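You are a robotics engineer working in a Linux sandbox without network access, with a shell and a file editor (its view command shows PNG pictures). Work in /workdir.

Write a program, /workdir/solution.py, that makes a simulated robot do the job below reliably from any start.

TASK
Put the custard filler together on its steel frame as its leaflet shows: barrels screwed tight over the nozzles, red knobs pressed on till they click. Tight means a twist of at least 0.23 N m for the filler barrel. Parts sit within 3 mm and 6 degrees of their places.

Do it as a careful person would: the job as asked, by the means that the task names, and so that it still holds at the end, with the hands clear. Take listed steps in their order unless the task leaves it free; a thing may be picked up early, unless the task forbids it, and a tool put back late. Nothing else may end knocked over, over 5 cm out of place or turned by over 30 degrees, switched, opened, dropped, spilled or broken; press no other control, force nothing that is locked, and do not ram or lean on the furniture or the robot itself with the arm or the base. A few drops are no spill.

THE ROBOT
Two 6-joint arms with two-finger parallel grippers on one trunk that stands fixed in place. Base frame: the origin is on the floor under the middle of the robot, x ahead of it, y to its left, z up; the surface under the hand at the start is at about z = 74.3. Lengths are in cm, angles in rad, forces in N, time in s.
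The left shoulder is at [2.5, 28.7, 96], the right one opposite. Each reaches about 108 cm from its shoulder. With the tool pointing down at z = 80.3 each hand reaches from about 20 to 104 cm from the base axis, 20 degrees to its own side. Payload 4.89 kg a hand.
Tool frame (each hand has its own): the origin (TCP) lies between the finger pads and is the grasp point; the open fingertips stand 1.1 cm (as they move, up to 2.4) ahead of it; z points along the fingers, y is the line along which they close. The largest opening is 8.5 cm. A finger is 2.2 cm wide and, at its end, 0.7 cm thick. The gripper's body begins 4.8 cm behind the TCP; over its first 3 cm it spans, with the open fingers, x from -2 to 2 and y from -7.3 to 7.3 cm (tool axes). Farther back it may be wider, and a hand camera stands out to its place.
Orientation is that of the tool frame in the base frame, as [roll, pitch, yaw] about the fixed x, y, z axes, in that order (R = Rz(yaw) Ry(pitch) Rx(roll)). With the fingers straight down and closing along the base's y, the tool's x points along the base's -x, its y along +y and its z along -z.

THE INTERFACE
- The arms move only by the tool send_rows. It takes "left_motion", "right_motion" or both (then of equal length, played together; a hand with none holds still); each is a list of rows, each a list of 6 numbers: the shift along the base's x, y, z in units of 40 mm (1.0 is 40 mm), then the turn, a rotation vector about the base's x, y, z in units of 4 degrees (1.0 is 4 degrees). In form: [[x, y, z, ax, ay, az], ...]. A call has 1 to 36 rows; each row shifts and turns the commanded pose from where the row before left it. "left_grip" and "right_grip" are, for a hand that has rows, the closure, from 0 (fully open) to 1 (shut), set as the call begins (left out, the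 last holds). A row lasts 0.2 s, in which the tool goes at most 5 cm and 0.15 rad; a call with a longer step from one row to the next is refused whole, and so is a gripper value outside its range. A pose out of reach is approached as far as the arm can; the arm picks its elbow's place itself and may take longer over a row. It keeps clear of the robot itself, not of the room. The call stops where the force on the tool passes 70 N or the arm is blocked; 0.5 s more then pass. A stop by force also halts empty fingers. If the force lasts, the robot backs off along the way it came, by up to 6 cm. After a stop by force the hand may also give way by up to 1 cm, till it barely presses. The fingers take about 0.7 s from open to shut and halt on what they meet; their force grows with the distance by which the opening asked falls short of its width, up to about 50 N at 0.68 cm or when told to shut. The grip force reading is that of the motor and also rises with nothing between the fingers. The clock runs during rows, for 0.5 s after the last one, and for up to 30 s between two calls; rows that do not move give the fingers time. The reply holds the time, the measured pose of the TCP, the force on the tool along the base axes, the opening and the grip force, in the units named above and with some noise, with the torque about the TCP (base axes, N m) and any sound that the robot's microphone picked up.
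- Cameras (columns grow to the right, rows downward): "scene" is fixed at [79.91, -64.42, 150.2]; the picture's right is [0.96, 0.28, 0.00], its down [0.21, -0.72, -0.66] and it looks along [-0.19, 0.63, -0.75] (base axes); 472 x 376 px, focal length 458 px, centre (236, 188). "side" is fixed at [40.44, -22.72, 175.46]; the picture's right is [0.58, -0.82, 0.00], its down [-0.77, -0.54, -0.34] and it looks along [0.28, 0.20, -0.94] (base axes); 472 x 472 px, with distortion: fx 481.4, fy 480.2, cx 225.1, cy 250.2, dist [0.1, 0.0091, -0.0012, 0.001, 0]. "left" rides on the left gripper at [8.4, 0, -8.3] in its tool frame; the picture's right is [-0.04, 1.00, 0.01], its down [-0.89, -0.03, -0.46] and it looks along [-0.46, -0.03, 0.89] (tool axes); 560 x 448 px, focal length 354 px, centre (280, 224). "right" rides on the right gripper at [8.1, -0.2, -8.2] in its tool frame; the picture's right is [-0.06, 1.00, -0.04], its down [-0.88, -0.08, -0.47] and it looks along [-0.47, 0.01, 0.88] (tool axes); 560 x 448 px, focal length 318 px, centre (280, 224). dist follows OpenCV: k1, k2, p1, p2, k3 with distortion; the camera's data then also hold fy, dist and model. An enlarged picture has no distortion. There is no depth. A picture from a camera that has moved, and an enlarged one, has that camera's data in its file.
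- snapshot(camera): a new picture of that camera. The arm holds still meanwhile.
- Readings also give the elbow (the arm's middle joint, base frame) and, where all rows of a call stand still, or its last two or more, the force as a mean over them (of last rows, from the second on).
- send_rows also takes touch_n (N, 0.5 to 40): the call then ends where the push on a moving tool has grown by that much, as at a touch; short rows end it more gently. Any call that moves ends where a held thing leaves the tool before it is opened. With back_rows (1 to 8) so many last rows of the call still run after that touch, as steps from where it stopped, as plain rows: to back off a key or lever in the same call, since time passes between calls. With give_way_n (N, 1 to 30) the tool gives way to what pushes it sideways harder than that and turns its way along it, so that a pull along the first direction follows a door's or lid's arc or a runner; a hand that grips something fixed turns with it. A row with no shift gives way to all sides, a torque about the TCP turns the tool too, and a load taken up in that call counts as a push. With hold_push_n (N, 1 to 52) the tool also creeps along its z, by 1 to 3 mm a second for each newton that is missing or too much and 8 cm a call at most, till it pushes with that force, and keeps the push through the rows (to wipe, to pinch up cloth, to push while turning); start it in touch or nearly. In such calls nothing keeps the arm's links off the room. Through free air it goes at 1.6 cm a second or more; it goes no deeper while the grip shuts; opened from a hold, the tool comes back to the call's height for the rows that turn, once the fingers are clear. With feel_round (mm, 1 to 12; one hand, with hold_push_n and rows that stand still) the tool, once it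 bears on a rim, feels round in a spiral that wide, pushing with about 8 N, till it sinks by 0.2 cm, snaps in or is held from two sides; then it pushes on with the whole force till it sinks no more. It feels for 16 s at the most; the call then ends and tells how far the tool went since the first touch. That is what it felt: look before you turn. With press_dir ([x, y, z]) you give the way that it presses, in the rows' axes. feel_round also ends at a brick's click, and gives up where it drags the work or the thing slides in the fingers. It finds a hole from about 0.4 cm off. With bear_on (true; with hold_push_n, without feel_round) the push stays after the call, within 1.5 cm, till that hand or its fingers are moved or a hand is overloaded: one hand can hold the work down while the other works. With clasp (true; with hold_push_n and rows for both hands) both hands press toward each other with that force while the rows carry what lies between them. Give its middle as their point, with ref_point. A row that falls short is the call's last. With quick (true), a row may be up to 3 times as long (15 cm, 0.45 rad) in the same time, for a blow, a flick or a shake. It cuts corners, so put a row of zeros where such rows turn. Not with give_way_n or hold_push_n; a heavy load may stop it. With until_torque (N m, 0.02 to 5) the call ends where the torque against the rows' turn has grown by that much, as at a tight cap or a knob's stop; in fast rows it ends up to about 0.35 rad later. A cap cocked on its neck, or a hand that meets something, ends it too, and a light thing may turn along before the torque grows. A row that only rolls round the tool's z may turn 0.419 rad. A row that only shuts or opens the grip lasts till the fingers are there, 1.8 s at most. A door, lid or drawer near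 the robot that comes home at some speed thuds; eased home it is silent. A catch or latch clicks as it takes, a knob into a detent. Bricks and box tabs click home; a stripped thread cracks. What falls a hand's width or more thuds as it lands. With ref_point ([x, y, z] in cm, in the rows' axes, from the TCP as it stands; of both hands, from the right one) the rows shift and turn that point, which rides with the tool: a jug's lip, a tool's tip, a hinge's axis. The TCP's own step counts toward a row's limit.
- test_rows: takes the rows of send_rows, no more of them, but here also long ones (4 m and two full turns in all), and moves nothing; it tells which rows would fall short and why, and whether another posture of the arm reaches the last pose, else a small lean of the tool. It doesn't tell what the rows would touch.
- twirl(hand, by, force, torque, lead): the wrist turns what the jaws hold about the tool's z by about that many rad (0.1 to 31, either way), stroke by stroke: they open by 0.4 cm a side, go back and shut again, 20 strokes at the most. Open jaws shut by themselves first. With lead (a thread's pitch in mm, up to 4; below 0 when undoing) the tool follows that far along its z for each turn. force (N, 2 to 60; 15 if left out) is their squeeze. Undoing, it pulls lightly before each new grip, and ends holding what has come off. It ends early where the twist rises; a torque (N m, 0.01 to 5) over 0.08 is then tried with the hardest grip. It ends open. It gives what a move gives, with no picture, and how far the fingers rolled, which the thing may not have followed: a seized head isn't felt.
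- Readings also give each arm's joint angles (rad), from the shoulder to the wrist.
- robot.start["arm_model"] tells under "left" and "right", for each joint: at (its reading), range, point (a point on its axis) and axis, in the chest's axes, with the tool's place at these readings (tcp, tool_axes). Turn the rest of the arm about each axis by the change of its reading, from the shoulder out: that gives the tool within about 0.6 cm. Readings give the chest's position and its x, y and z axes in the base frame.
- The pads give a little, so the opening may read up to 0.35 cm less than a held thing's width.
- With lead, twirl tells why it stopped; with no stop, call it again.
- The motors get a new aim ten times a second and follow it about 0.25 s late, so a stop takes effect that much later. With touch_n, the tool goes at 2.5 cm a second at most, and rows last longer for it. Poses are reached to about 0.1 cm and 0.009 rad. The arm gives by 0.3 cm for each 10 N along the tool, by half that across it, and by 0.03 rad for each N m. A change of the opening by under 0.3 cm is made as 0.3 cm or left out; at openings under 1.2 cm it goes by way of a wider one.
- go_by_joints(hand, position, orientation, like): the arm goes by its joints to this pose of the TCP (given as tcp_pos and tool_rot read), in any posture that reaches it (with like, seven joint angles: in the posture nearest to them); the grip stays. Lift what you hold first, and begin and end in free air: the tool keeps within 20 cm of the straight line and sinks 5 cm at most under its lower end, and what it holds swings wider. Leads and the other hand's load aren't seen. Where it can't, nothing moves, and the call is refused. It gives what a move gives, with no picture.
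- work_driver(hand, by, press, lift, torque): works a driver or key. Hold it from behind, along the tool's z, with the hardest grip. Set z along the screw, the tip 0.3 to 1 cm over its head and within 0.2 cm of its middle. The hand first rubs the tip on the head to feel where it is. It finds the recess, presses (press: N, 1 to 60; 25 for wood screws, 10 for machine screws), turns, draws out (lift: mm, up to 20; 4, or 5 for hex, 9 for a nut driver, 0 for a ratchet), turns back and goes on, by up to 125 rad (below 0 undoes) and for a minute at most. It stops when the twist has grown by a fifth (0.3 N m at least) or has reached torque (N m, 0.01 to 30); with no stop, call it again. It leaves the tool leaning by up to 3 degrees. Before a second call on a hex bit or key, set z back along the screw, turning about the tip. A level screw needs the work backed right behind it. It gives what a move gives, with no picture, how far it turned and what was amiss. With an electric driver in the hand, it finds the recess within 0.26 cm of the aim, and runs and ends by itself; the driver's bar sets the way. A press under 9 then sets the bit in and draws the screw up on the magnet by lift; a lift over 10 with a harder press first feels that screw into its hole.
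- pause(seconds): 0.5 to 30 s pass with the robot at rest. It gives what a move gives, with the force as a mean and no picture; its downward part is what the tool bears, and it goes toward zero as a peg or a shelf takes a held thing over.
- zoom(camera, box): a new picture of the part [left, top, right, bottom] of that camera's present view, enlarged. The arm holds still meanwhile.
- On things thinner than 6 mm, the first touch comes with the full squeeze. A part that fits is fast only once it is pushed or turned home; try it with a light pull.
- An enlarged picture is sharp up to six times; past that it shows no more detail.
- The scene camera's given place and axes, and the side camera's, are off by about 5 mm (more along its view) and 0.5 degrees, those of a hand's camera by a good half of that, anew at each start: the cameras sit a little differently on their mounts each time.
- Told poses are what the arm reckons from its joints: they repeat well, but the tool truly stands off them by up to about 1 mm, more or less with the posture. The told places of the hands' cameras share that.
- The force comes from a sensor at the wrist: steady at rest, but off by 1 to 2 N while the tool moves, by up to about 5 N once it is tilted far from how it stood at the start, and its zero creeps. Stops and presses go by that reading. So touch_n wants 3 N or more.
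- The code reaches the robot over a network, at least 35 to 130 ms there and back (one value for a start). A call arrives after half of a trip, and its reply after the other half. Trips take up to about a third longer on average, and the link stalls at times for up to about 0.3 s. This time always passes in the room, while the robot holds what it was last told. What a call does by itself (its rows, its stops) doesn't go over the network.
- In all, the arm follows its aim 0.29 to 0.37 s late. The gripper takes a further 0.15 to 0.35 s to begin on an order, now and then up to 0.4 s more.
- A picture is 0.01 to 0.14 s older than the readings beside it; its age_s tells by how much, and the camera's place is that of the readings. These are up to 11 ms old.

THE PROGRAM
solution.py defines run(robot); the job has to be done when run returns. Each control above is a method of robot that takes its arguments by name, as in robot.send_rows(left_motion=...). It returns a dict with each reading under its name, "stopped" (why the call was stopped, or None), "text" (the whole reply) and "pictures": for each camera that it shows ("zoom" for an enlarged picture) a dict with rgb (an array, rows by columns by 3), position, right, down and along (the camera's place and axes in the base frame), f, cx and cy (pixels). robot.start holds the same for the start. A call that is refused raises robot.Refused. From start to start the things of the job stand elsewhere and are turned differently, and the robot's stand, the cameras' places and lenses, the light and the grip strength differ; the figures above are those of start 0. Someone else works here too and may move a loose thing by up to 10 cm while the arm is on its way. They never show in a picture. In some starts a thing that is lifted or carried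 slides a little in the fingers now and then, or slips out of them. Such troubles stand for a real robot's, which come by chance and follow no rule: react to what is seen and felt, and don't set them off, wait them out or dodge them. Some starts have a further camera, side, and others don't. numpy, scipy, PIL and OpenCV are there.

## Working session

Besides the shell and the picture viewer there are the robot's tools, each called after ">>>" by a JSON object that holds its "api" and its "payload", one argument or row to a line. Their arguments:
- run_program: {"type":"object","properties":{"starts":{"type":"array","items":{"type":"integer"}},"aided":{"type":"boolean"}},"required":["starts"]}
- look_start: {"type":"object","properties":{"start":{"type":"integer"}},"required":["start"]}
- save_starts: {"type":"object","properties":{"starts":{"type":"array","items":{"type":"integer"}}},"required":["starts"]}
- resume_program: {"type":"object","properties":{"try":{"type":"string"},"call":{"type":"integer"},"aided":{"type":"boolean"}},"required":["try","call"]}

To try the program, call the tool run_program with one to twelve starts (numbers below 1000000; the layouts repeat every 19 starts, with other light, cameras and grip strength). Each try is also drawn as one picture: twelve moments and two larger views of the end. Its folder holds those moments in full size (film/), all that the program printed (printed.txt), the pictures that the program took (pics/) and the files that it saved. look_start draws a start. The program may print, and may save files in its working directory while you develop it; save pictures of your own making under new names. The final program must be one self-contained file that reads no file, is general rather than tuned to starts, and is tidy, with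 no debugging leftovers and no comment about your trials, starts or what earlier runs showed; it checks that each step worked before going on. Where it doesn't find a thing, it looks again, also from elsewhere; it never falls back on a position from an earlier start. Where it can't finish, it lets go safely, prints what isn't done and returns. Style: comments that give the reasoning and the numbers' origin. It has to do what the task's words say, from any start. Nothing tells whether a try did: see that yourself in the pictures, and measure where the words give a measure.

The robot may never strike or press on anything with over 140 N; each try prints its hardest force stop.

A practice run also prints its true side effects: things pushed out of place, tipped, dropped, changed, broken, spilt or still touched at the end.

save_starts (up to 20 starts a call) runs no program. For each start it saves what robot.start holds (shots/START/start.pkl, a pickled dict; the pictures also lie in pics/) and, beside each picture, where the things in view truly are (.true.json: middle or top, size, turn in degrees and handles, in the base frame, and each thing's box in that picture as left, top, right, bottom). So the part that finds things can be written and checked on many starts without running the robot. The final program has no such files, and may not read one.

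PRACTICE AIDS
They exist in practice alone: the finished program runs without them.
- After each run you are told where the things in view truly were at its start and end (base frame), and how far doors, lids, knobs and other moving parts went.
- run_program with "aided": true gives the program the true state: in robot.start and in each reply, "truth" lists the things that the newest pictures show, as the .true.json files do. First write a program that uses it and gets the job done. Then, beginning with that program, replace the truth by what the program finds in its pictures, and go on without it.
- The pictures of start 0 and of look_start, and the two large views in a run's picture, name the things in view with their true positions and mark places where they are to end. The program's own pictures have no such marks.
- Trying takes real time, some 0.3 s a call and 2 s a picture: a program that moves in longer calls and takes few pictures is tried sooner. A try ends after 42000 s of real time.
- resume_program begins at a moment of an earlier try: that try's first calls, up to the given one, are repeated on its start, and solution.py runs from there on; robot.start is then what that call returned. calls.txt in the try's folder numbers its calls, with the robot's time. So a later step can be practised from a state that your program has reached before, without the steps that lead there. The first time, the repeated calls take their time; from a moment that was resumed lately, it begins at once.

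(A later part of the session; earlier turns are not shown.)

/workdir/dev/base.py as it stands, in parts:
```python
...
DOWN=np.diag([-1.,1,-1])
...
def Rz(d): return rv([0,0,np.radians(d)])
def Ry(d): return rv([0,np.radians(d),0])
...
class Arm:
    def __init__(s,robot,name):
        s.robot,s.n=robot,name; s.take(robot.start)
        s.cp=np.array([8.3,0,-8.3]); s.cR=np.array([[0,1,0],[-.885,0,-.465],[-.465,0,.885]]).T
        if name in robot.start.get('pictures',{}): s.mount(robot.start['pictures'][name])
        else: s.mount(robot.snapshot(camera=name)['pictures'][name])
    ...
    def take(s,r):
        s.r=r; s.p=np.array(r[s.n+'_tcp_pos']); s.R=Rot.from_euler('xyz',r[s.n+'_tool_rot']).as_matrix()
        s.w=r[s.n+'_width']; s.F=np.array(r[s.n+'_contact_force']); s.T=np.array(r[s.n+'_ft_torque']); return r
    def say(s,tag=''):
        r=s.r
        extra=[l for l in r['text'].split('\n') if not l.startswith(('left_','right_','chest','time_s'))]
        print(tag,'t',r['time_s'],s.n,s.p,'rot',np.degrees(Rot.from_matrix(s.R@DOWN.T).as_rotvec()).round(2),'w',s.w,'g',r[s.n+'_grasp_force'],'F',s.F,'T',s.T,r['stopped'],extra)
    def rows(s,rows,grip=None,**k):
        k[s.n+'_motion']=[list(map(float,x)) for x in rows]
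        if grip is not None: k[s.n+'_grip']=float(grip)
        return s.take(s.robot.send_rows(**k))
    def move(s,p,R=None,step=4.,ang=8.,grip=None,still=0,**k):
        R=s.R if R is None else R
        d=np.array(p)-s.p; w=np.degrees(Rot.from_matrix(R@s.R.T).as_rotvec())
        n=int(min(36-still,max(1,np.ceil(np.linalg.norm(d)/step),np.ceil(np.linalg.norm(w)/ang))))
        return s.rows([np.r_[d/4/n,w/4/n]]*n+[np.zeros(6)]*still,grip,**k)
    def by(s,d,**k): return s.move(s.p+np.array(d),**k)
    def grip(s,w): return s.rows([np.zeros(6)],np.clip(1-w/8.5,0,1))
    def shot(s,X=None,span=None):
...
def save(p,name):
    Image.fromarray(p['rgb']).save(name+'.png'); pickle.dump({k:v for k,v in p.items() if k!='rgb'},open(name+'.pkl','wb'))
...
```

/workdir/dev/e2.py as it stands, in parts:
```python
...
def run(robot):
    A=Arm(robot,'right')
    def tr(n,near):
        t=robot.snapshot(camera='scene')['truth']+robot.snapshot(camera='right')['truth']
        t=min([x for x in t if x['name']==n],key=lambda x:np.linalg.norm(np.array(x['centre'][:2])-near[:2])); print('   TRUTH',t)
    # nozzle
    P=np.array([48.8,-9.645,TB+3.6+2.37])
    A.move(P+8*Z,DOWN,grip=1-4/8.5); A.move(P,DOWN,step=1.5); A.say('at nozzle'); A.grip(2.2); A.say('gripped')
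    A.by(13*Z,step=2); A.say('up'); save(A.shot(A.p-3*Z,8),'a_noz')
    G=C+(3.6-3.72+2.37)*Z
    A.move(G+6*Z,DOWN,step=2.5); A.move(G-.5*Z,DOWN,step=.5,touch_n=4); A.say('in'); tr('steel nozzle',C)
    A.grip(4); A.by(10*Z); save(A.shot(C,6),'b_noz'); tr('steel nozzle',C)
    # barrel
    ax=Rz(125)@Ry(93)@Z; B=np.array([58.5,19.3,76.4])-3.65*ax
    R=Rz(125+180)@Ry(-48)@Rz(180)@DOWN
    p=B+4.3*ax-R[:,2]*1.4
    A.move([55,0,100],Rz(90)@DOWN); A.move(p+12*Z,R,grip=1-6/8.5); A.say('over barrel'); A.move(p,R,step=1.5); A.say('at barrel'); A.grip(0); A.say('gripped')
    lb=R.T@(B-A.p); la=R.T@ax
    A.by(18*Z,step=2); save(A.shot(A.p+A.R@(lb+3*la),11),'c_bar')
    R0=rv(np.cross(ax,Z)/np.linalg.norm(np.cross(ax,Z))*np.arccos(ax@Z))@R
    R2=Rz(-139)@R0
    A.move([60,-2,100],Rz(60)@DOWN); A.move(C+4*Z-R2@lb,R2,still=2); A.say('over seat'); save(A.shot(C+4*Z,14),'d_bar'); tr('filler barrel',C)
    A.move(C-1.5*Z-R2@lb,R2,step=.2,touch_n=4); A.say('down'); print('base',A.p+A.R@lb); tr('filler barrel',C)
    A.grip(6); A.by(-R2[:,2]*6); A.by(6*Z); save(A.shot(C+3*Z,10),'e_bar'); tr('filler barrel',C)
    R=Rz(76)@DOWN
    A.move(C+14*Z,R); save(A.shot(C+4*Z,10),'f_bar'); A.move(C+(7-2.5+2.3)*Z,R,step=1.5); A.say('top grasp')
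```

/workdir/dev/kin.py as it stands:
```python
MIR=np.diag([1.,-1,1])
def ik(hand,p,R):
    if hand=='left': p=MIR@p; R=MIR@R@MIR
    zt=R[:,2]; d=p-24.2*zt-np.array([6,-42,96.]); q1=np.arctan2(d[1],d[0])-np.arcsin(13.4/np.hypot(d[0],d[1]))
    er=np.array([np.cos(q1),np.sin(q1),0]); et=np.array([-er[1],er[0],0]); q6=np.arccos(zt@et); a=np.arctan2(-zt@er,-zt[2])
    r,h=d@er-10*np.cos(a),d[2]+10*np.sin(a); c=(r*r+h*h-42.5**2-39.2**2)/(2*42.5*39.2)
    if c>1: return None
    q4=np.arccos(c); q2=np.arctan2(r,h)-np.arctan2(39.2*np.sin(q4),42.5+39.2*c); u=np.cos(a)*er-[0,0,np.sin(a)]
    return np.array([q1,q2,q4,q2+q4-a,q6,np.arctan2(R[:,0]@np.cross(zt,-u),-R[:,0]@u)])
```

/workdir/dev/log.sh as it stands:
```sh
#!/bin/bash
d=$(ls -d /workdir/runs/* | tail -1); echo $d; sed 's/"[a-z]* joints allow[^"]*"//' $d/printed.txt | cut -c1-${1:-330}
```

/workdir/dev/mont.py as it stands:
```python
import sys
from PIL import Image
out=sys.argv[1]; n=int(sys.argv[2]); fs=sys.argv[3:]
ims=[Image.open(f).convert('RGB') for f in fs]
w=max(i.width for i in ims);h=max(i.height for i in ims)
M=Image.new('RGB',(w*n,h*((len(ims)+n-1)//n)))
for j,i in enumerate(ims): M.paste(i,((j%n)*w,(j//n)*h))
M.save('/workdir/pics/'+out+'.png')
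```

View /workdir/pics/a.png

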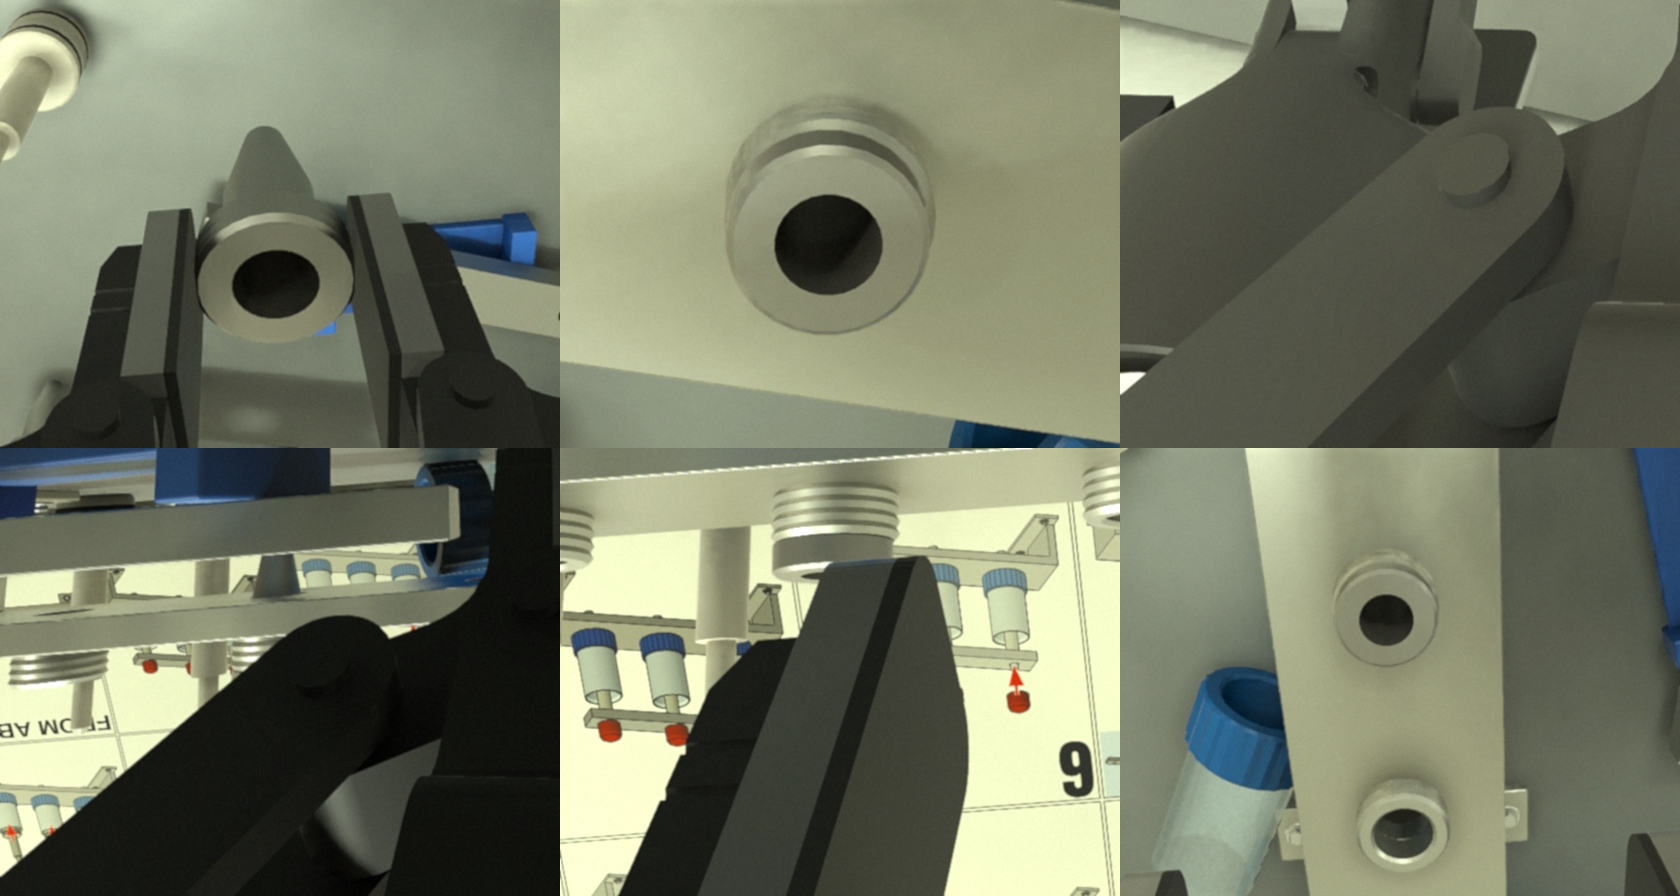

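```bash
cd /workdir; sed -i "s/^    # nozzle/    L=Arm(robot,'left'); L.move([28,20,138],DOWN); L.say('park')/" dev/e2.py
python3 - <<'E'
s=open('dev/base.py').read()
s=s.replace("if not l.startswith(('left_','right_','chest','time_s'))]","if not l.startswith(('left_','right_','chest','time_s','stopped in')) and 'joints allow' not in l]")
open('dev/base.py','w').write(s)
E
cat dev/base.py dev/kin.py dev/e2.py > solution.py; cat >> solution.py <<'E'
    for k in range(3):
        A.take(robot.twirl(hand='right',by=20,force=30,torque=.35,lead=2.5)); A.say('twirl'); tr('filler barrel',C)
    A.by(10*Z); save(A.shot(C+4*Z,10),'f_bar2')
    print(' '*2000)
E
```

```text
(no output)
```

>>> {"api": "run_program", "payload": {
  "starts": [0],
  "aided": true
}}

```text
start 0: the program ran to its end; ended at 161 s after 49 calls; force stops 0; side effects: none; picture: runs/005_start0/film.png
truly, at the start (base frame, cm): push bar middle [62.0, -3.9, 76.4], turned -109.0 degrees; steel nozzle middle [68.7, -20.6, 76.6], turned -10.0 degrees; white piston middle [51.2, -17.4, 79.0], turned -41.0 degrees; steel nozzle middle [48.8, -9.6, 76.6], turned -12.0 degrees; white piston middle [79.4, -18.2, 79.0], turned -101.0 degrees; steel nozzle middle [76.8, 20.6, 76.6], turned -72.0 degrees; white piston middle [79.4, -12.3, 79.0], turned 135.0 degrees; filler barrel middle [58.5, 19.3, 76.4], turned 125.0 degrees; red knob middle [62.0, 12.7, 75.3], turned 157.0 degrees; filler barrel middle [92.2, 12.1, 76.4], turned 12.0 degrees; red knob middle [76.1, -27.8, 75.3], turned -17.0 degrees; filler barrel middle [80.8, 0.5, 76.4], turned 50.0 degrees; red knob middle [49.6, -27.5, 75.3], turned -71.0 degrees; nozzle rack middle [73.9, 13.8, 75.9], turned -127.0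 degrees; bar rest middle [63.0, -3.4, 75.1], turned -90.0 degrees; small nylon mould middle [66.1, -36.6, 76.1], turned -120.0 degrees
truly, at the end (base frame, cm): push bar middle [62.0, -3.9, 76.4], turned -109.0 degrees; steel nozzle middle [68.7, -20.6, 76.6], turned -10.0 degrees; white piston middle [51.2, -17.4, 79.0], turned -41.0 degrees; steel nozzle middle [73.5, -5.3, 79.1], turned -12.0 degrees; white piston middle [79.4, -18.2, 79.0], turned -101.0 degrees; steel nozzle middle [76.8, 20.6, 76.6], turned -72.0 degrees; white piston middle [79.4, -12.3, 79.0], turned 135.0 degrees; filler barrel middle [73.5, -5.3, 83.3], turned -73.0 degrees; red knob middle [62.0, 12.7, 75.3], turned 157.0 degrees; filler barrel middle [92.2, 12.1, 76.4], turned 12.0 degrees; red knob middle [76.1, -27.8, 75.3], turned -17.0 degrees; filler barrel middle [80.8, 0.5, 76.4], turned 50.0 degrees; red knob middle [49.6, -27.5, 75.3], turned -71.0 degrees; bar rest middle [63.0, -3.4, 75.1], turned -90.0 degrees; nozzle rack middle [73.9, 13.8, 75.9], turned -127.0 degrees; filler leaflet middle [97.0, -18.7, 87.1], turned -104.0 degrees
, 83.3], 'size': [4.2, 4.2, 7.3], 'yaw': -73.0, 'tilt': 0, 'foot_top_z': [79.6, 86.9]}
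twirl t 159.1 right [73.34 -5.33 86.72] rot [-0.11  0.51 17.17] w 5.53 g 0.1 F [ 0.2 -0.2 -0.5] T [0.03 0.02 0.  ] the twist at the wrist rose to the torque asked for ['fingers rolled: 0.0', 'strokes: 2', 'stopped: the twist at the wrist rose to the torque asked for']
   TRUTH {'name': 'filler barrel', 'centre': [73.5, -5.3, 83.3], 'size': [4.2, 4.2, 7.3], 'yaw': -73.0, 'tilt': 0, 'foot_top_z': [79.6, 86.9]}
```

```bash
cd /workdir; dev/log.sh 500 | tail -n +8; cd $(ls -d runs/* | tail -1); tail -2 calls.txt; python3 ../../dev/mont.py a 3 [c-f]_*.png
```

```text
   TRUTH {'name': 'steel nozzle', 'centre': [73.5, -5.3, 79.1], 'size': [2.6, 2.6, 4.5], 'yaw': -12.0, 'tilt': 0, 'foot_top_z': [76.8, 81.3]}
over barrel t 26.6 right [57.47 20.64 89.38] rot [-51.25  27.01 116.2 ] w 5.98 g 0.1 F [-0.6 -1.6 -1.1] T [ 0.02 -0.15  0.06] None []
at barrel t 29.1 right [57.6  20.65 77.28] rot [-51.9   27.27 116.41] w 5.98 g 0.0 F [ 0.4 -2.1 -0.8] T [ 0.09 -0.05  0.01] None []
gripped t 30.5 right [57.6  20.66 77.29] rot [-51.9   27.27 116.41] w 3.67 g 50.4 F [ 0.  -2.1 -0.5] T [ 0.14 -0.03  0.03] None []
over seat t 39.3 right [72.47 -5.16 89.73] rot [ -5.33 -45.   -13.51] w 3.67 g 50.2 F [ 0.4 -1.8 -1.4] T [ 0.13 -0.04  0.08] None []
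   TRUTH {'name': 'filler barrel', 'centre': [73.4, -5.4, 88.2], 'size': [4.2, 4.2, 7.3], 'yaw': 166.0, 'tilt': 1, 'foot_top_z': [84.5, 91.9]}
down t 45.1 right [72.55 -5.06 85.57] rot [ -5.39 -44.88 -13.36] w 3.67 g 49.7 F [ 0.8 -1.2 -0.4] T [ 0.09 -0.06  0.07] stopped in row 24 (right hand): the force on the tool changed by as much as was asked; the commanded pose now lies on the row's line, as far along as the tool got []
base [73.517 -5.244 80.34 ]
   TRUTH {'name': 'filler barrel', 'centre': [73.5, -5.3, 84.0], 'size': [4.2, 4.2, 7.3], 'yaw': 166.0, 'tilt': 0, 'foot_top_z': [80.3, 87.7]}
   TRUTH {'name': 'filler barrel', 'centre': [73.5, -5.3, 84.0], 'size': [4.2, 4.2, 7.3], 'yaw': 166.0, 'tilt': 0, 'foot_top_z': [80.3, 87.7]}
top grasp t 54.6 right [73.5  -5.32 87.34] rot [-0.01  0.38 75.78] w 5.98 g 0.0 F [-0.1 -0.4  0. ] T [ 0.05 -0.04  0.  ] None []
twirl t 132.2 right [73.42 -5.34 86.66] rot [-0.03  0.34 17.8 ] w 5.53 g 0.2 F [0.2 0.1 0. ] T [-0.03  0.02 -0.01] the twist at the wrist rose to the torque asked for ['fingers rolled: 16.633', 'strokes: 8', 'stopped: the twist at the wrist rose to the torque asked for']
   TRUTH {'name': 'filler barrel', 'centre': [73.5, -5.3, 83.3], 'size': [4.2, 4.2, 7.3], 'yaw': -71.0, 'tilt': 0, 'foot_top_z': [79.6, 86.9]}
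twirl t 145.8 right [73.43 -5.33 86.68] rot [-0.09  0.39 17.17] w 5.53 g 0.0 F [-0.2 -0.4  0.2] T [ 0.05 -0.03 -0.01] the twist at the wrist rose to the torque asked for ['fingers rolled: 0.0', 'strokes: 2', 'stopped: the twist at the wrist rose to the torque asked for']
   TRUTH {'name': 'filler barrel', 'centre': [73.5, -5.3, 83.3], 'size': [4.2, 4.2, 7.3], 'yaw': -73.0, 'tilt': 0, 'foot_top_z': [79.6, 86.9]}
twirl t 159.1 right [73.34 -5.33 86.72] rot [-0.11  0.51 17.17] w 5.53 g 0.1 F [ 0.2 -0.2 -0.5] T [0.03 0.02 0.  ] the twist at the wrist rose to the torque asked for ['fingers rolled: 0.0', 'strokes: 2', 'stopped: the twist at the wrist rose to the torque asked for']
   TRUTH {'name': 'filler barrel', 'centre': [73.5, -5.3, 83.3], 'size': [4.2, 4.2, 7.3], 'yaw': -73.0, 'tilt': 0, 'foot_top_z': [79.6, 86.9]}
                                                                                                                                                                                                                                                                                                                                                                                                                                                                                                                    
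48 160.6 s send_rows
49 160.7 s zoom
```

View /workdir/pics/a.png

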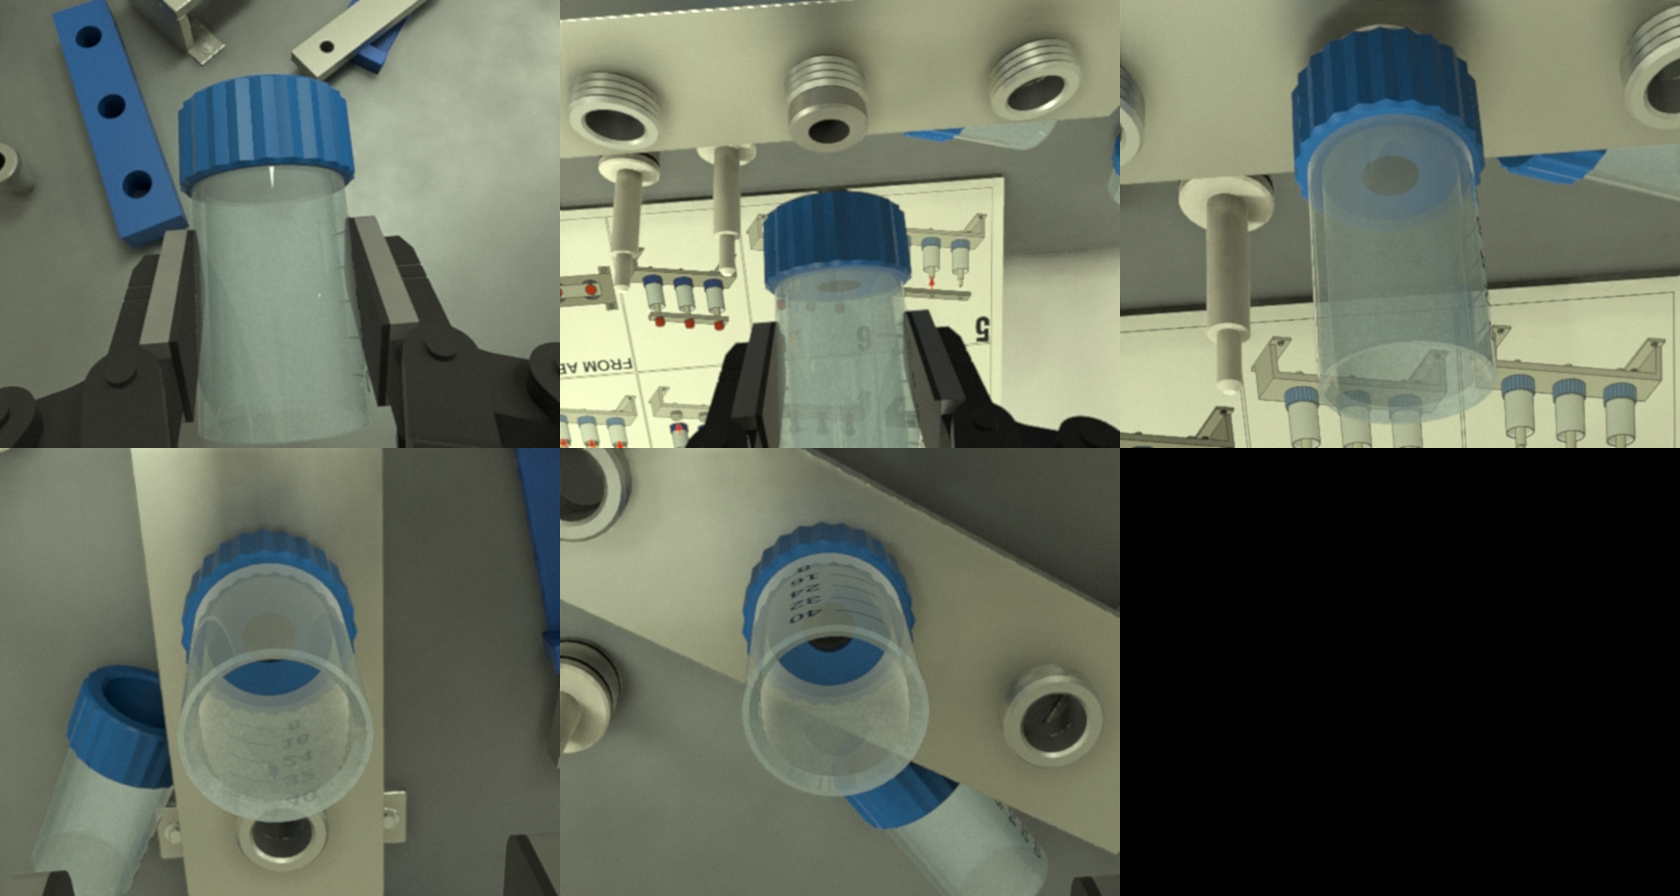

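```bash
cd /workdir
cat > dev/e3.py <<'E'
Z=np.array([0,0,1.]); TB=74.35
C=np.array([73.47,-5.34,80.55])
def run(robot):
    A=Arm(robot,'right')
    def tr(n,near):
        t=robot.snapshot(camera='scene')['truth']+robot.snapshot(camera='right')['truth']
        t=min([x for x in t if x['name']==n],key=lambda x:np.linalg.norm(np.array(x['centre'][:2])-near[:2])); print('   TRUTH',t)
    P=np.array([51.196,-17.441,TB+5.7+2.4])
    A.move(P+12*Z,DOWN,grip=1-4/8.5); A.move(P,DOWN,step=1.5); A.grip(0); A.say('gripped')
    A.by(16*Z,step=2); save(A.shot(A.p-4*Z,10),'a_pis')
    G=np.r_[C[:2],86.9+8.1]
    A.move(G+.7*Z,DOWN,step=2.5,still=2); A.say('over'); save(A.shot(A.p-7*Z,8),'b_pis')
    for k in range(14):
        A.rows([[0,0,-.45/4/2,0,0,0]]*2,touch_n=25); A.say('in')
        if A.r['stopped']: break
    tr('white piston',C)
    A.grip(4); A.by(8*Z); save(A.shot(C+7*Z,10),'c_pis'); tr('white piston',C)
    P=np.array([49.635,-27.521,TB+.35+2.4])
    A.move(P+20*Z,DOWN); A.move(P,DOWN,step=2); A.grip(0); A.say('gripped')
    A.by(21*Z); save(A.shot(A.p-2*Z,6),'d_knob')
    G=np.r_[C[:2],90.9+2.75]
    A.move(G+.5*Z,DOWN,step=2.5,still=2); A.say('over'); save(A.shot(A.p-3*Z,6),'e_knob')
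    for k in range(12):
        A.rows([[0,0,-.25/4/2,0,0,0]]*2); A.say('in')
        if A.r['stopped'] or A.F[2]>45: break
    tr('red knob',C)
    A.grip(4); A.by(5*Z); tr('red knob',C); tr('white piston',C); save(A.shot(C+9*Z,8),'f_knob')
    print(' '*2000)
E
python3 - <<'E'
s=open('dev/base.py').read()
s=s.replace("s.take(robot.start)","s.take(robot.start if name+'_tcp_pos' in robot.start else robot.pause(seconds=.5))")
open('dev/base.py','w').write(s)
E
cat dev/base.py dev/kin.py dev/e3.py > solution.py; sed -i 's/| cut/| grep -v "^ *$" | cut/' dev/log.sh
```

```text
(no output)
```

>>> {"api": "resume_program", "payload": {
  "try": "runs/005_start0",
  "call": 49,
  "aided": true
}}

```text
start 0: the program ran to its end; ended at 222 s after 57 calls; force stops 0; side effects: none; picture: runs/006_start0/film.png
truly, at the start (base frame, cm): push bar middle [62.0, -3.9, 76.4], turned -109.0 degrees; steel nozzle middle [68.7, -20.6, 76.6], turned -10.0 degrees; white piston middle [51.2, -17.4, 79.0], turned -41.0 degrees; steel nozzle middle [48.8, -9.6, 76.6], turned -12.0 degrees; white piston middle [79.4, -18.2, 79.0], turned -101.0 degrees; steel nozzle middle [76.8, 20.6, 76.6], turned -72.0 degrees; white piston middle [79.4, -12.3, 79.0], turned 135.0 degrees; filler barrel middle [58.5, 19.3, 76.4], turned 125.0 degrees; red knob middle [62.0, 12.7, 75.3], turned 157.0 degrees; filler barrel middle [92.2, 12.1, 76.4], turned 12.0 degrees; red knob middle [76.1, -27.8, 75.3], turned -17.0 degrees; filler barrel middle [80.8, 0.5, 76.4], turned 50.0 degrees; red knob middle [49.6, -27.5, 75.3], turned -71.0 degrees; nozzle rack middle [73.9, 13.8, 75.9], turned -127.0 degrees; bar rest middle [63.0, -3.4, 75.1], turned -90.0 degrees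; small nylon mould middle [66.1, -36.6, 76.1], turned -120.0 degrees
truly, at the end (base frame, cm): push bar middle [62.0, -3.9, 76.4], turned -109.0 degrees; steel nozzle middle [68.7, -20.6, 76.6], turned -10.0 degrees; white piston middle [73.5, -5.3, 86.3], turned -41.0 degrees; steel nozzle middle [73.5, -5.3, 79.1], turned -12.0 degrees; white piston middle [79.4, -18.2, 79.0], turned -101.0 degrees; steel nozzle middle [76.8, 20.6, 76.6], turned -72.0 degrees; white piston middle [79.4, -12.3, 79.0], turned 135.0 degrees; filler barrel middle [73.5, -5.3, 83.3], turned -73.0 degrees; red knob middle [62.0, 12.7, 75.3], turned 157.0 degrees; filler barrel middle [92.2, 12.1, 76.4], turned 12.0 degrees; red knob middle [76.1, -27.8, 75.3], turned -17.0 degrees; filler barrel middle [80.8, 0.5, 76.4], turned 50.0 degrees; red knob middle [73.5, -5.3, 91.2], turned -71.0 degrees; bar rest middle [63.0, -3.4, 75.1], turned -90.0 degrees; nozzle rack middle [73.9, 13.8, 75.9], turned -127.0 degrees; filler leaflet middle [97.0, -18.7, 87.1], turned -104.0 degrees
0.09 -0.69 -0.09] w 2.24 g 49.5 F [-3.2 -1.5 30.9] T [-0.05  0.   -0.01] None []
   TRUTH {'name': 'red knob', 'centre': [73.5, -5.3, 91.2], 'size': [2.3, 2.3, 2.0], 'yaw': -71.0, 'tilt': 0, 'foot_top_z': [90.2, 92.1]}
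   TRUTH {'name': 'red knob', 'centre': [73.5, -5.3, 91.2], 'size': [2.3, 2.3, 2.0], 'yaw': -71.0, 'tilt': 0, 'foot_top_z': [90.2, 92.1]}
   TRUTH {'name': 'white piston', 'centre': [73.5, -5.3, 86.3], 'size': [3.0, 3.0, 9.3], 'yaw': -41.0, 'tilt': 0, 'foot_top_z': [81.7, 91.0]}
```

```bash
cd /workdir; dev/log.sh 500 | sed 's/rot \[[^]]*\]//; s/ T \[[^]]*\]//; s/None \[\]//'; cd $(ls -d runs/* | tail -1); tail -2 calls.txt; python3 ../../dev/mont.py a 3 [a-f]_*.png
```

```text
/workdir/runs/006_start0
gripped t 166.7 right [ 51.25 -17.49  82.49]  w 1.29 g 49.3 F [-0.2 -0.2  0.1] 
over t 172.5 right [73.48 -5.34 95.73]  w 1.29 g 49.4 F [-0.6 -0.5 -0.5] 
in t 173.8 right [73.48 -5.35 95.28]  w 1.29 g 49.7 F [-0.2 -0.7 -0.5] 
in t 174.9 right [73.49 -5.35 94.86]  w 1.29 g 49.8 F [-0.4 -0.3  0. ] 
in t 176.0 right [73.48 -5.36 94.4 ]  w 1.29 g 49.9 F [0.  0.3 0.3] 
in t 177.1 right [73.47 -5.32 94.  ]  w 1.29 g 50.1 F [-0.1 -0.4  0.1] 
in t 178.2 right [73.5  -5.33 93.59]  w 1.29 g 49.4 F [-0.1  0.   0.9] 
in t 179.3 right [73.53 -5.34 93.17]  w 1.29 g 49.9 F [-0.1 -0.2  0.8] 
in t 180.4 right [73.5  -5.35 92.62]  w 1.29 g 49.7 F [-0.2  0.2  0. ] 
in t 181.4 right [73.52 -5.32 92.23]  w 1.29 g 49.9 F [-0.5 -0.3  0.4] 
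in t 182.5 right [73.53 -5.32 91.81]  w 1.29 g 49.9 F [ 0.1 -0.5  0.7] 
in t 183.6 right [73.51 -5.33 91.33]  w 1.29 g 49.6 F [-0.2  0.2  0.5] 
in t 184.7 right [73.51 -5.33 90.95]  w 1.29 g 49.8 F [ 0.  -0.4  0.2] 
in t 185.8 right [73.51 -5.34 90.43]  w 1.29 g 50.0 F [-0.6 -0.6  0.6] 
in t 186.9 right [73.52 -5.33 90.02]  w 1.29 g 49.7 F [ 0.2 -0.2  0.1] 
in t 188.0 right [73.52 -5.3  89.8 ]  w 1.29 g 50.1 F [-0.8 -0.2  4.4] 
   TRUTH {'name': 'white piston', 'centre': [73.5, -5.3, 86.3], 'size': [3.0, 3.0, 9.3], 'yaw': -41.0, 'tilt': 0, 'foot_top_z': [81.7, 91.0]}
   TRUTH {'name': 'white piston', 'centre': [73.5, -5.3, 86.3], 'size': [3.0, 3.0, 9.3], 'yaw': -41.0, 'tilt': 0, 'foot_top_z': [81.7, 91.0]}
gripped t 198.4 right [ 49.63 -27.49  77.13]  w 2.24 g 49.9 F [-0.3 -0.3  0.9] 
over t 204.5 right [73.42 -5.36 94.2 ]  w 2.24 g 49.5 F [-0.8  0.   0. ] 
in t 205.8 right [73.43 -5.37 93.99]  w 2.24 g 49.6 F [-0.1 -0.2 -0.1] 
in t 206.9 right [73.42 -5.38 93.7 ]  w 2.24 g 49.9 F [ 0.1 -0.5  0.1] 
in t 208.0 right [73.4  -5.39 93.52]  w 2.24 g 49.6 F [-0.8 -0.3  0.1] 
in t 209.1 right [73.42 -5.38 93.29]  w 2.24 g 49.7 F [-0.7  0.2  0.2] 
in t 210.2 right [73.44 -5.35 93.07]  w 2.24 g 49.6 F [0.  0.1 3. ] 
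in t 211.3 right [73.45 -5.34 93.06]  w 2.24 g 49.7 F [-0.4  0.   6.6] 
in t 212.4 right [73.47 -5.31 92.96]  w 2.24 g 49.6 F [-1.2 -0.1  9.1] None ['heard: snap']
in t 213.5 right [73.49 -5.31 92.96]  w 2.24 g 49.4 F [-1.8 -1.  13. ] 
in t 214.6 right [73.49 -5.31 92.96]  w 2.24 g 49.8 F [-2.4 -0.7 18.1] 
in t 215.7 right [73.48 -5.31 92.95]  w 2.24 g 49.3 F [-1.5 -0.9 21.7] 
in t 216.8 right [73.49 -5.31 92.95]  w 2.24 g 50.4 F [-2.9 -1.1 27.1] 
in t 217.8 right [73.49 -5.31 92.95]  w 2.24 g 49.5 F [-3.2 -1.5 30.9] 
   TRUTH {'name': 'red knob', 'centre': [73.5, -5.3, 91.2], 'size': [2.3, 2.3, 2.0], 'yaw': -71.0, 'tilt': 0, 'foot_top_z': [90.2, 92.1]}
   TRUTH {'name': 'red knob', 'centre': [73.5, -5.3, 91.2], 'size': [2.3, 2.3, 2.0], 'yaw': -71.0, 'tilt': 0, 'foot_top_z': [90.2, 92.1]}
   TRUTH {'name': 'white piston', 'centre': [73.5, -5.3, 86.3], 'size': [3.0, 3.0, 9.3], 'yaw': -41.0, 'tilt': 0, 'foot_top_z': [81.7, 91.0]}
105 221.8 s snapshot
106 222.0 s zoom
```

View /workdir/pics/a.png

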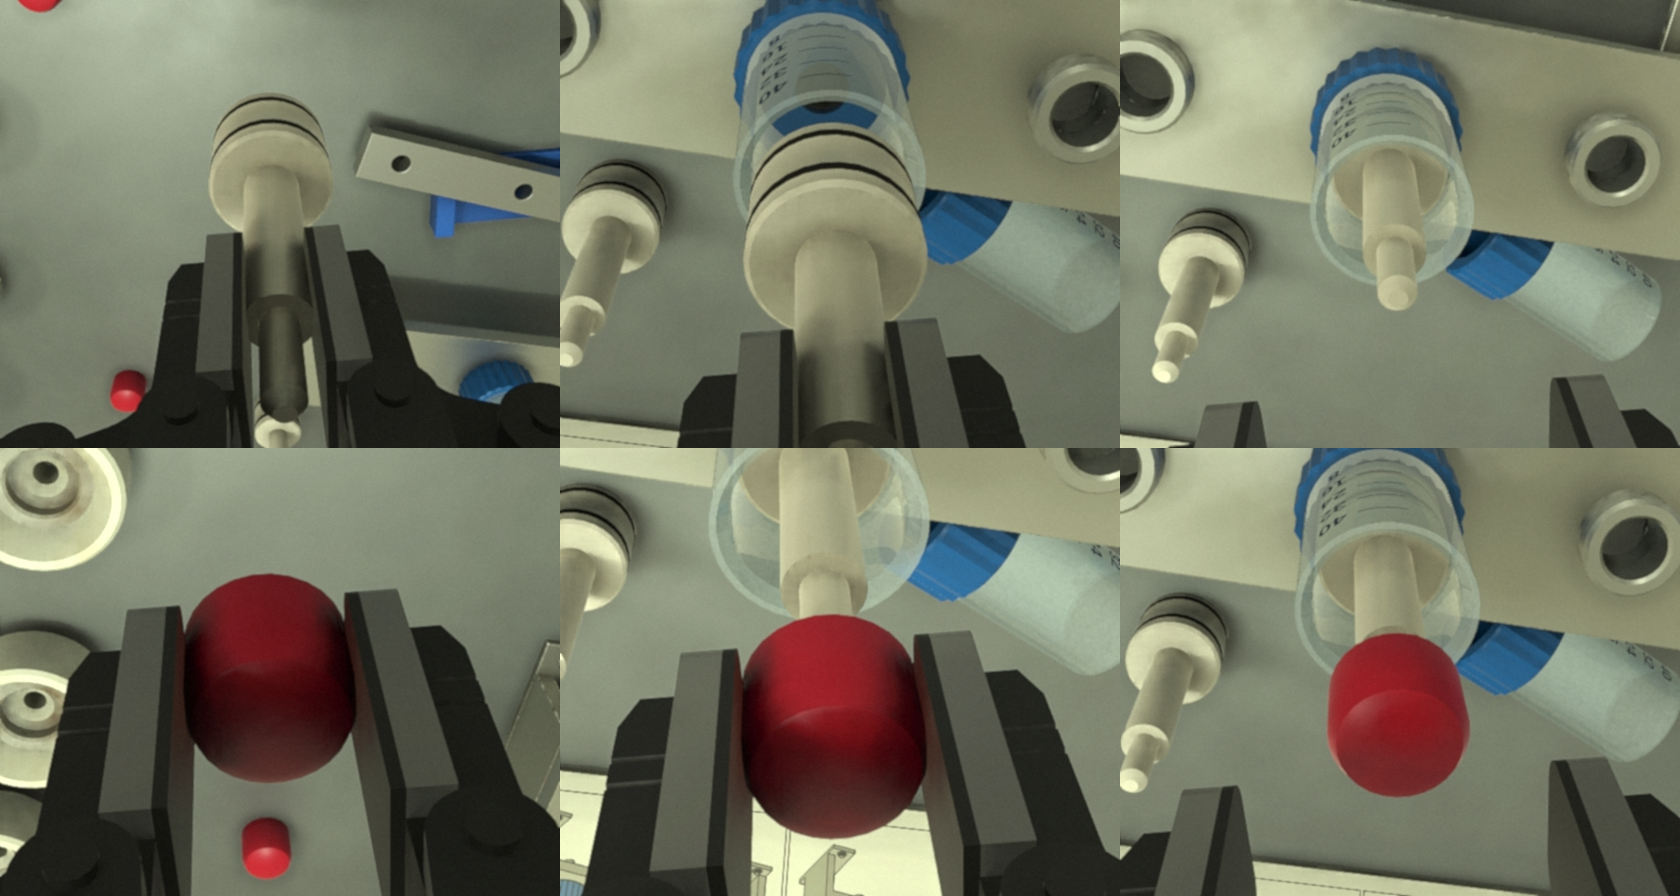

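```bash
cd /workdir
cat > dev/e4.py <<'E'
Z=np.array([0,0,1.]); TB=74.35
C=np.array([73.47,-5.34,80.55])
def run(robot):
    A=Arm(robot,'right')
    A.move([73.47,-5.34,86.7],Rz(76)@DOWN,step=2); A.grip(0); A.say('gripped')
    for k in range(14):
        A.rows([[0,0,0,0,0,-.6]]+[[0]*6]*2); A.say('turn')
        if 'crack' in A.r['text']: break
    print([t for t in robot.snapshot(camera='scene')['truth'] if 'barrel' in t['name']][0])
    A.grip(6); A.by(12*Z)
    for nm,P,h in(('pis',[51.196,-17.441,TB+5.7+2.4],14),('knob',[49.635,-27.521,TB+2.75],14),('noz',[68.7,-20.6,TB+6],10),('knob2',[76.1,-27.8,TB+2.75],18)):
        P=np.array(P); R=Rz(76)@DOWN if nm=='noz' else DOWN
        A.move(np.r_[P[:2],98],R,grip=1-4/8.5); A.move(P,R,step=2); A.grip(0); A.by(h*Z,step=2)
        A.move({'pis':[47,-5,P[2]+h],'knob':[48,-20,P[2]+h],'noz':[58,-20,P[2]+h],'knob2':[50,5,P[2]+h]}[nm],Ry(-25)@DOWN); A.grip(5); A.say('dropped '+nm); A.take(robot.pause(seconds=3)); A.say()
    A.move([52,-10,108],DOWN); A.grip(8.5); save(A.shot(),'a_1')
    for k in range(3):
        A.take(robot.pause(seconds=8))
        print([(t['name'],t['centre'],t['tilt']) for t in robot.snapshot(camera='scene')['truth']+robot.snapshot(camera='right')['truth'] if t['tilt'] and 'barrel' not in t['name']])
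    save(A.shot(),'a_2')
    print(' '*2000)
E
cat dev/base.py dev/kin.py dev/e4.py > solution.py
```

```text
(no output)
```

>>> {"api": "resume_program", "payload": {
  "try": "runs/005_start0",
  "call": 49,
  "aided": true
}}

```text
start 0: the program ran to its end; ended at 279 s after 61 calls; force stops 0; side effects: filler knob was dropped, not set down; picture: runs/007_start0/film.png
truly, at the start (base frame, cm): push bar middle [62.0, -3.9, 76.4], turned -109.0 degrees; steel nozzle middle [68.7, -20.6, 76.6], turned -10.0 degrees; white piston middle [51.2, -17.4, 79.0], turned -41.0 degrees; steel nozzle middle [48.8, -9.6, 76.6], turned -12.0 degrees; white piston middle [79.4, -18.2, 79.0], turned -101.0 degrees; steel nozzle middle [76.8, 20.6, 76.6], turned -72.0 degrees; white piston middle [79.4, -12.3, 79.0], turned 135.0 degrees; filler barrel middle [58.5, 19.3, 76.4], turned 125.0 degrees; red knob middle [62.0, 12.7, 75.3], turned 157.0 degrees; filler barrel middle [92.2, 12.1, 76.4], turned 12.0 degrees; red knob middle [76.1, -27.8, 75.3], turned -17.0 degrees; filler barrel middle [80.8, 0.5, 76.4], turned 50.0 degrees; red knob middle [49.6, -27.5, 75.3], turned -71.0 degrees; nozzle rack middle [73.9, 13.8, 75.9], turned -127.0 degrees; bar rest middle [63.0, -3.4, 75.1], turned -90.0 degrees; small nylon mould middle [66.1, -36.6, 76.1], turned -120.0 degrees
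truly, at the end (base frame, cm): push bar middle [62.1, -3.9, 76.4], turned -110.0 degrees; steel nozzle middle [61.3, -18.4, 75.3], turned -60.0 degrees; white piston middle [54.0, -1.6, 75.9], turned -59.0 degrees; steel nozzle middle [73.5, -5.3, 79.1], turned -13.0 degrees; white piston middle [79.4, -18.2, 79.0], turned -101.0 degrees; steel nozzle middle [76.8, 20.6, 76.6], turned -72.0 degrees; white piston middle [79.4, -12.3, 79.0], turned 135.0 degrees; filler barrel middle [73.5, -5.3, 83.3], turned -78.0 degrees; red knob middle [62.1, 13.1, 75.3], turned 155.0 degrees; filler barrel middle [92.2, 12.1, 76.4], turned 12.0 degrees; red knob middle [60.2, 11.2, 75.5], turned -19.0 degrees; filler barrel middle [80.8, 0.5, 76.4], turned 50.0 degrees; red knob middle [49.5, -21.4, 75.5], turned -52.0 degrees; bar rest middle [63.0, -3.4, 75.1], turned -90.0 degrees; small nylon mould middle [56.1, -34.6, 76.1], turned -86.0 degrees; small nylon mould middle [66.1, -36.6, 76.1], turned -120.0 degrees
5], 90), ('steel nozzle', [61.3, -18.4, 75.3], 77), ('white piston', [54.0, -1.6, 75.9], 90), ('red knob', [60.2, 11.2, 75.5], 129), ('red knob', [49.5, -21.4, 75.5], 90)]
[('steel nozzle', [61.3, -18.4, 75.3], 77), ('white piston', [54.0, -1.6, 75.9], 90), ('red knob', [60.2, 11.2, 75.5], 129), ('red knob', [49.5, -21.4, 75.5], 90), ('steel nozzle', [61.3, -18.4, 75.3], 77), ('white piston', [54.0, -1.6, 75.9], 90), ('red knob', [60.2, 11.2, 75.5], 129), ('red knob', [49.5, -21.4, 75.5], 90)]
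```

```bash
cd /workdir; dev/log.sh 500 | sed 's/right \[[^]]*\]//; s/None \[\]//'; cd $(ls -d runs/* | tail -1); tail -2 calls.txt; python3 ../../dev/mont.py a 3 [a-f]_*.png film/11*
```

```text
/workdir/runs/007_start0
gripped t 165.2  rot [ 0.14 -0.12 76.12] w 3.67 g 49.2 F [ 1.8 -0.2 -0.1] T [0.25 0.62 0.07] 
turn t 166.5  rot [ 0.08 -0.17 75.44] w 3.67 g 49.2 F [-1.6 -0.8  0.2] T [-0.07 -0.51  0.91] 
turn t 167.8  rot [ 0.13 -0.21 73.6 ] w 3.67 g 49.8 F [-0.5  0.2  0. ] T [-0.19 -0.83  1.22] 
turn t 169.1  rot [ 0.21 -0.23 70.51] w 3.71 g 50.1 F [0.1 1.7 0.9] T [-0.05 -0.08  1.13] 
turn t 170.4  rot [ 0.16 -0.41 68.39] w 3.74 g 49.4 F [3.  2.8 0. ] T [0.2  0.32 0.9 ] 
turn t 171.8  rot [ 0.12 -0.14 65.58] w 3.74 g 49.8 F [ 0.4 -0.2  0. ] T [ 0.04 -0.25  0.82] 
turn t 173.2  rot [ 0.16 -0.19 63.29] w 3.74 g 50.0 F [ 1.5 -0.1 -0.3] T [0.16 0.2  0.85] 
turn t 174.5  rot [ 0.18 -0.24 60.88] w 3.81 g 49.9 F [-1.2 -0.5  0.6] T [ 0.   -0.15  0.87] 
turn t 175.8  rot [ 0.11 -0.28 58.3 ] w 3.81 g 49.7 F [-0.4 -0.6  0.8] T [ 0.03 -0.04  0.85] 
turn t 177.0  rot [ 0.16 -0.39 55.78] w 3.81 g 49.7 F [ 0.7 -0.2  0.3] T [0.16 0.26 0.71] 
turn t 178.3  rot [ 0.08 -0.09 53.2 ] w 3.81 g 49.8 F [ 0.6 -0.3  0.3] T [0.14 0.1  0.65] 
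turn t 179.6  rot [ 0.1  -0.15 50.63] w 3.74 g 49.9 F [ 0.4 -0.4  0.7] T [0.14 0.17 0.56] 
turn t 180.9  rot [ 0.1  -0.15 48.22] w 3.74 g 50.1 F [-0.9  0.2  0.9] T [-0.08 -0.05  0.48] 
turn t 182.2  rot [ 0.09 -0.28 45.53] w 3.71 g 49.8 F [-0.4 -0.4  0.3] T [-0.08 -0.29  0.28] 
turn t 183.5  rot [ 0.09 -0.28 43.98] w 3.67 g 49.7 F [-0.3 -0.3  0.6] T [-0.26 -0.58  0.68] 
{'name': 'filler barrel', 'centre': [73.5, -5.3, 83.3], 'size': [4.2, 4.2, 7.3], 'yaw': -78.0, 'tilt': 0, 'foot_top_z': [79.6, 86.9]}
dropped pis t 197.6  rot [  0.16 -25.33  -0.16] w 5.08 g 0.0 F [ 0.  -0.9  0.3] T [ 0.11 -0.02  0.01] 
 t 201.2  rot [  0.16 -25.33  -0.16] w 5.08 g 0.1 F [ 0.1 -1.   0.4] T [0.12 0.   0.02] 
dropped knob t 212.5  rot [ -0.05 -25.21  -0.1 ] w 5.04 g 0.0 F [ 0.2 -0.7 -0.6] T [ 0.09 -0.05  0.  ] None ['heard: thud']
 t 216.1  rot [ -0.05 -25.21  -0.1 ] w 5.04 g 0.1 F [ 0.4 -0.6 -0.2] T [0.07 0.   0.  ] 
dropped noz t 228.4  rot [ -0.13 -25.5    0.27] w 5.04 g 0.1 F [ 0.6 -0.8 -0.3] T [0.09 0.03 0.  ] None ['heard: thud']
 t 232.0  rot [ -0.13 -25.5    0.27] w 5.04 g 0.0 F [ 0.6 -0.6  0. ] T [ 0.06  0.05 -0.01] 
dropped knob2 t 244.9  rot [ -0.07 -25.21  -0.21] w 4.97 g 0.0 F [ 0.  -1.3 -0.5] T [ 0.16 -0.07  0.04] None ['heard: thud']
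 t 248.6  rot [ -0.07 -25.21  -0.21] w 4.97 g 0.0 F [ 0.1 -1.  -0.3] T [ 0.13 -0.03  0.02] 
[('steel nozzle', [61.3, -18.4, 75.3], 77), ('white piston', [54.0, -1.6, 75.9], 90), ('red knob', [60.2, 11.2, 75.5], 129), ('red knob', [49.5, -21.4, 75.5], 90), ('steel nozzle', [61.3, -18.4, 75.3], 77), ('white piston', [54.0, -1.6, 75.9], 90), ('red knob', [60.2, 11.2, 75.5], 129), ('red knob', [49.5, -21.4, 75.5], 90)]
[('steel nozzle', [61.3, -18.4, 75.3], 77), ('white piston', [54.0, -1.6, 75.9], 90), ('red knob', [60.2, 11.2, 75.5], 129), ('red knob', [49.5, -21.4, 75.5], 90), ('steel nozzle', [61.3, -18.4, 75.3], 77), ('white piston', [54.0, -1.6, 75.9], 90), ('red knob', [60.2, 11.2, 75.5], 129), ('red knob', [49.5, -21.4, 75.5], 90)]
[('steel nozzle', [61.3, -18.4, 75.3], 77), ('white piston', [54.0, -1.6, 75.9], 90), ('red knob', [60.2, 11.2, 75.5], 129), ('red knob', [49.5, -21.4, 75.5], 90), ('steel nozzle', [61.3, -18.4, 75.3], 77), ('white piston', [54.0, -1.6, 75.9], 90), ('red knob', [60.2, 11.2, 75.5], 129), ('red knob', [49.5, -21.4, 75.5], 90)]
109 278.5 s snapshot
110 278.6 s snapshot
```

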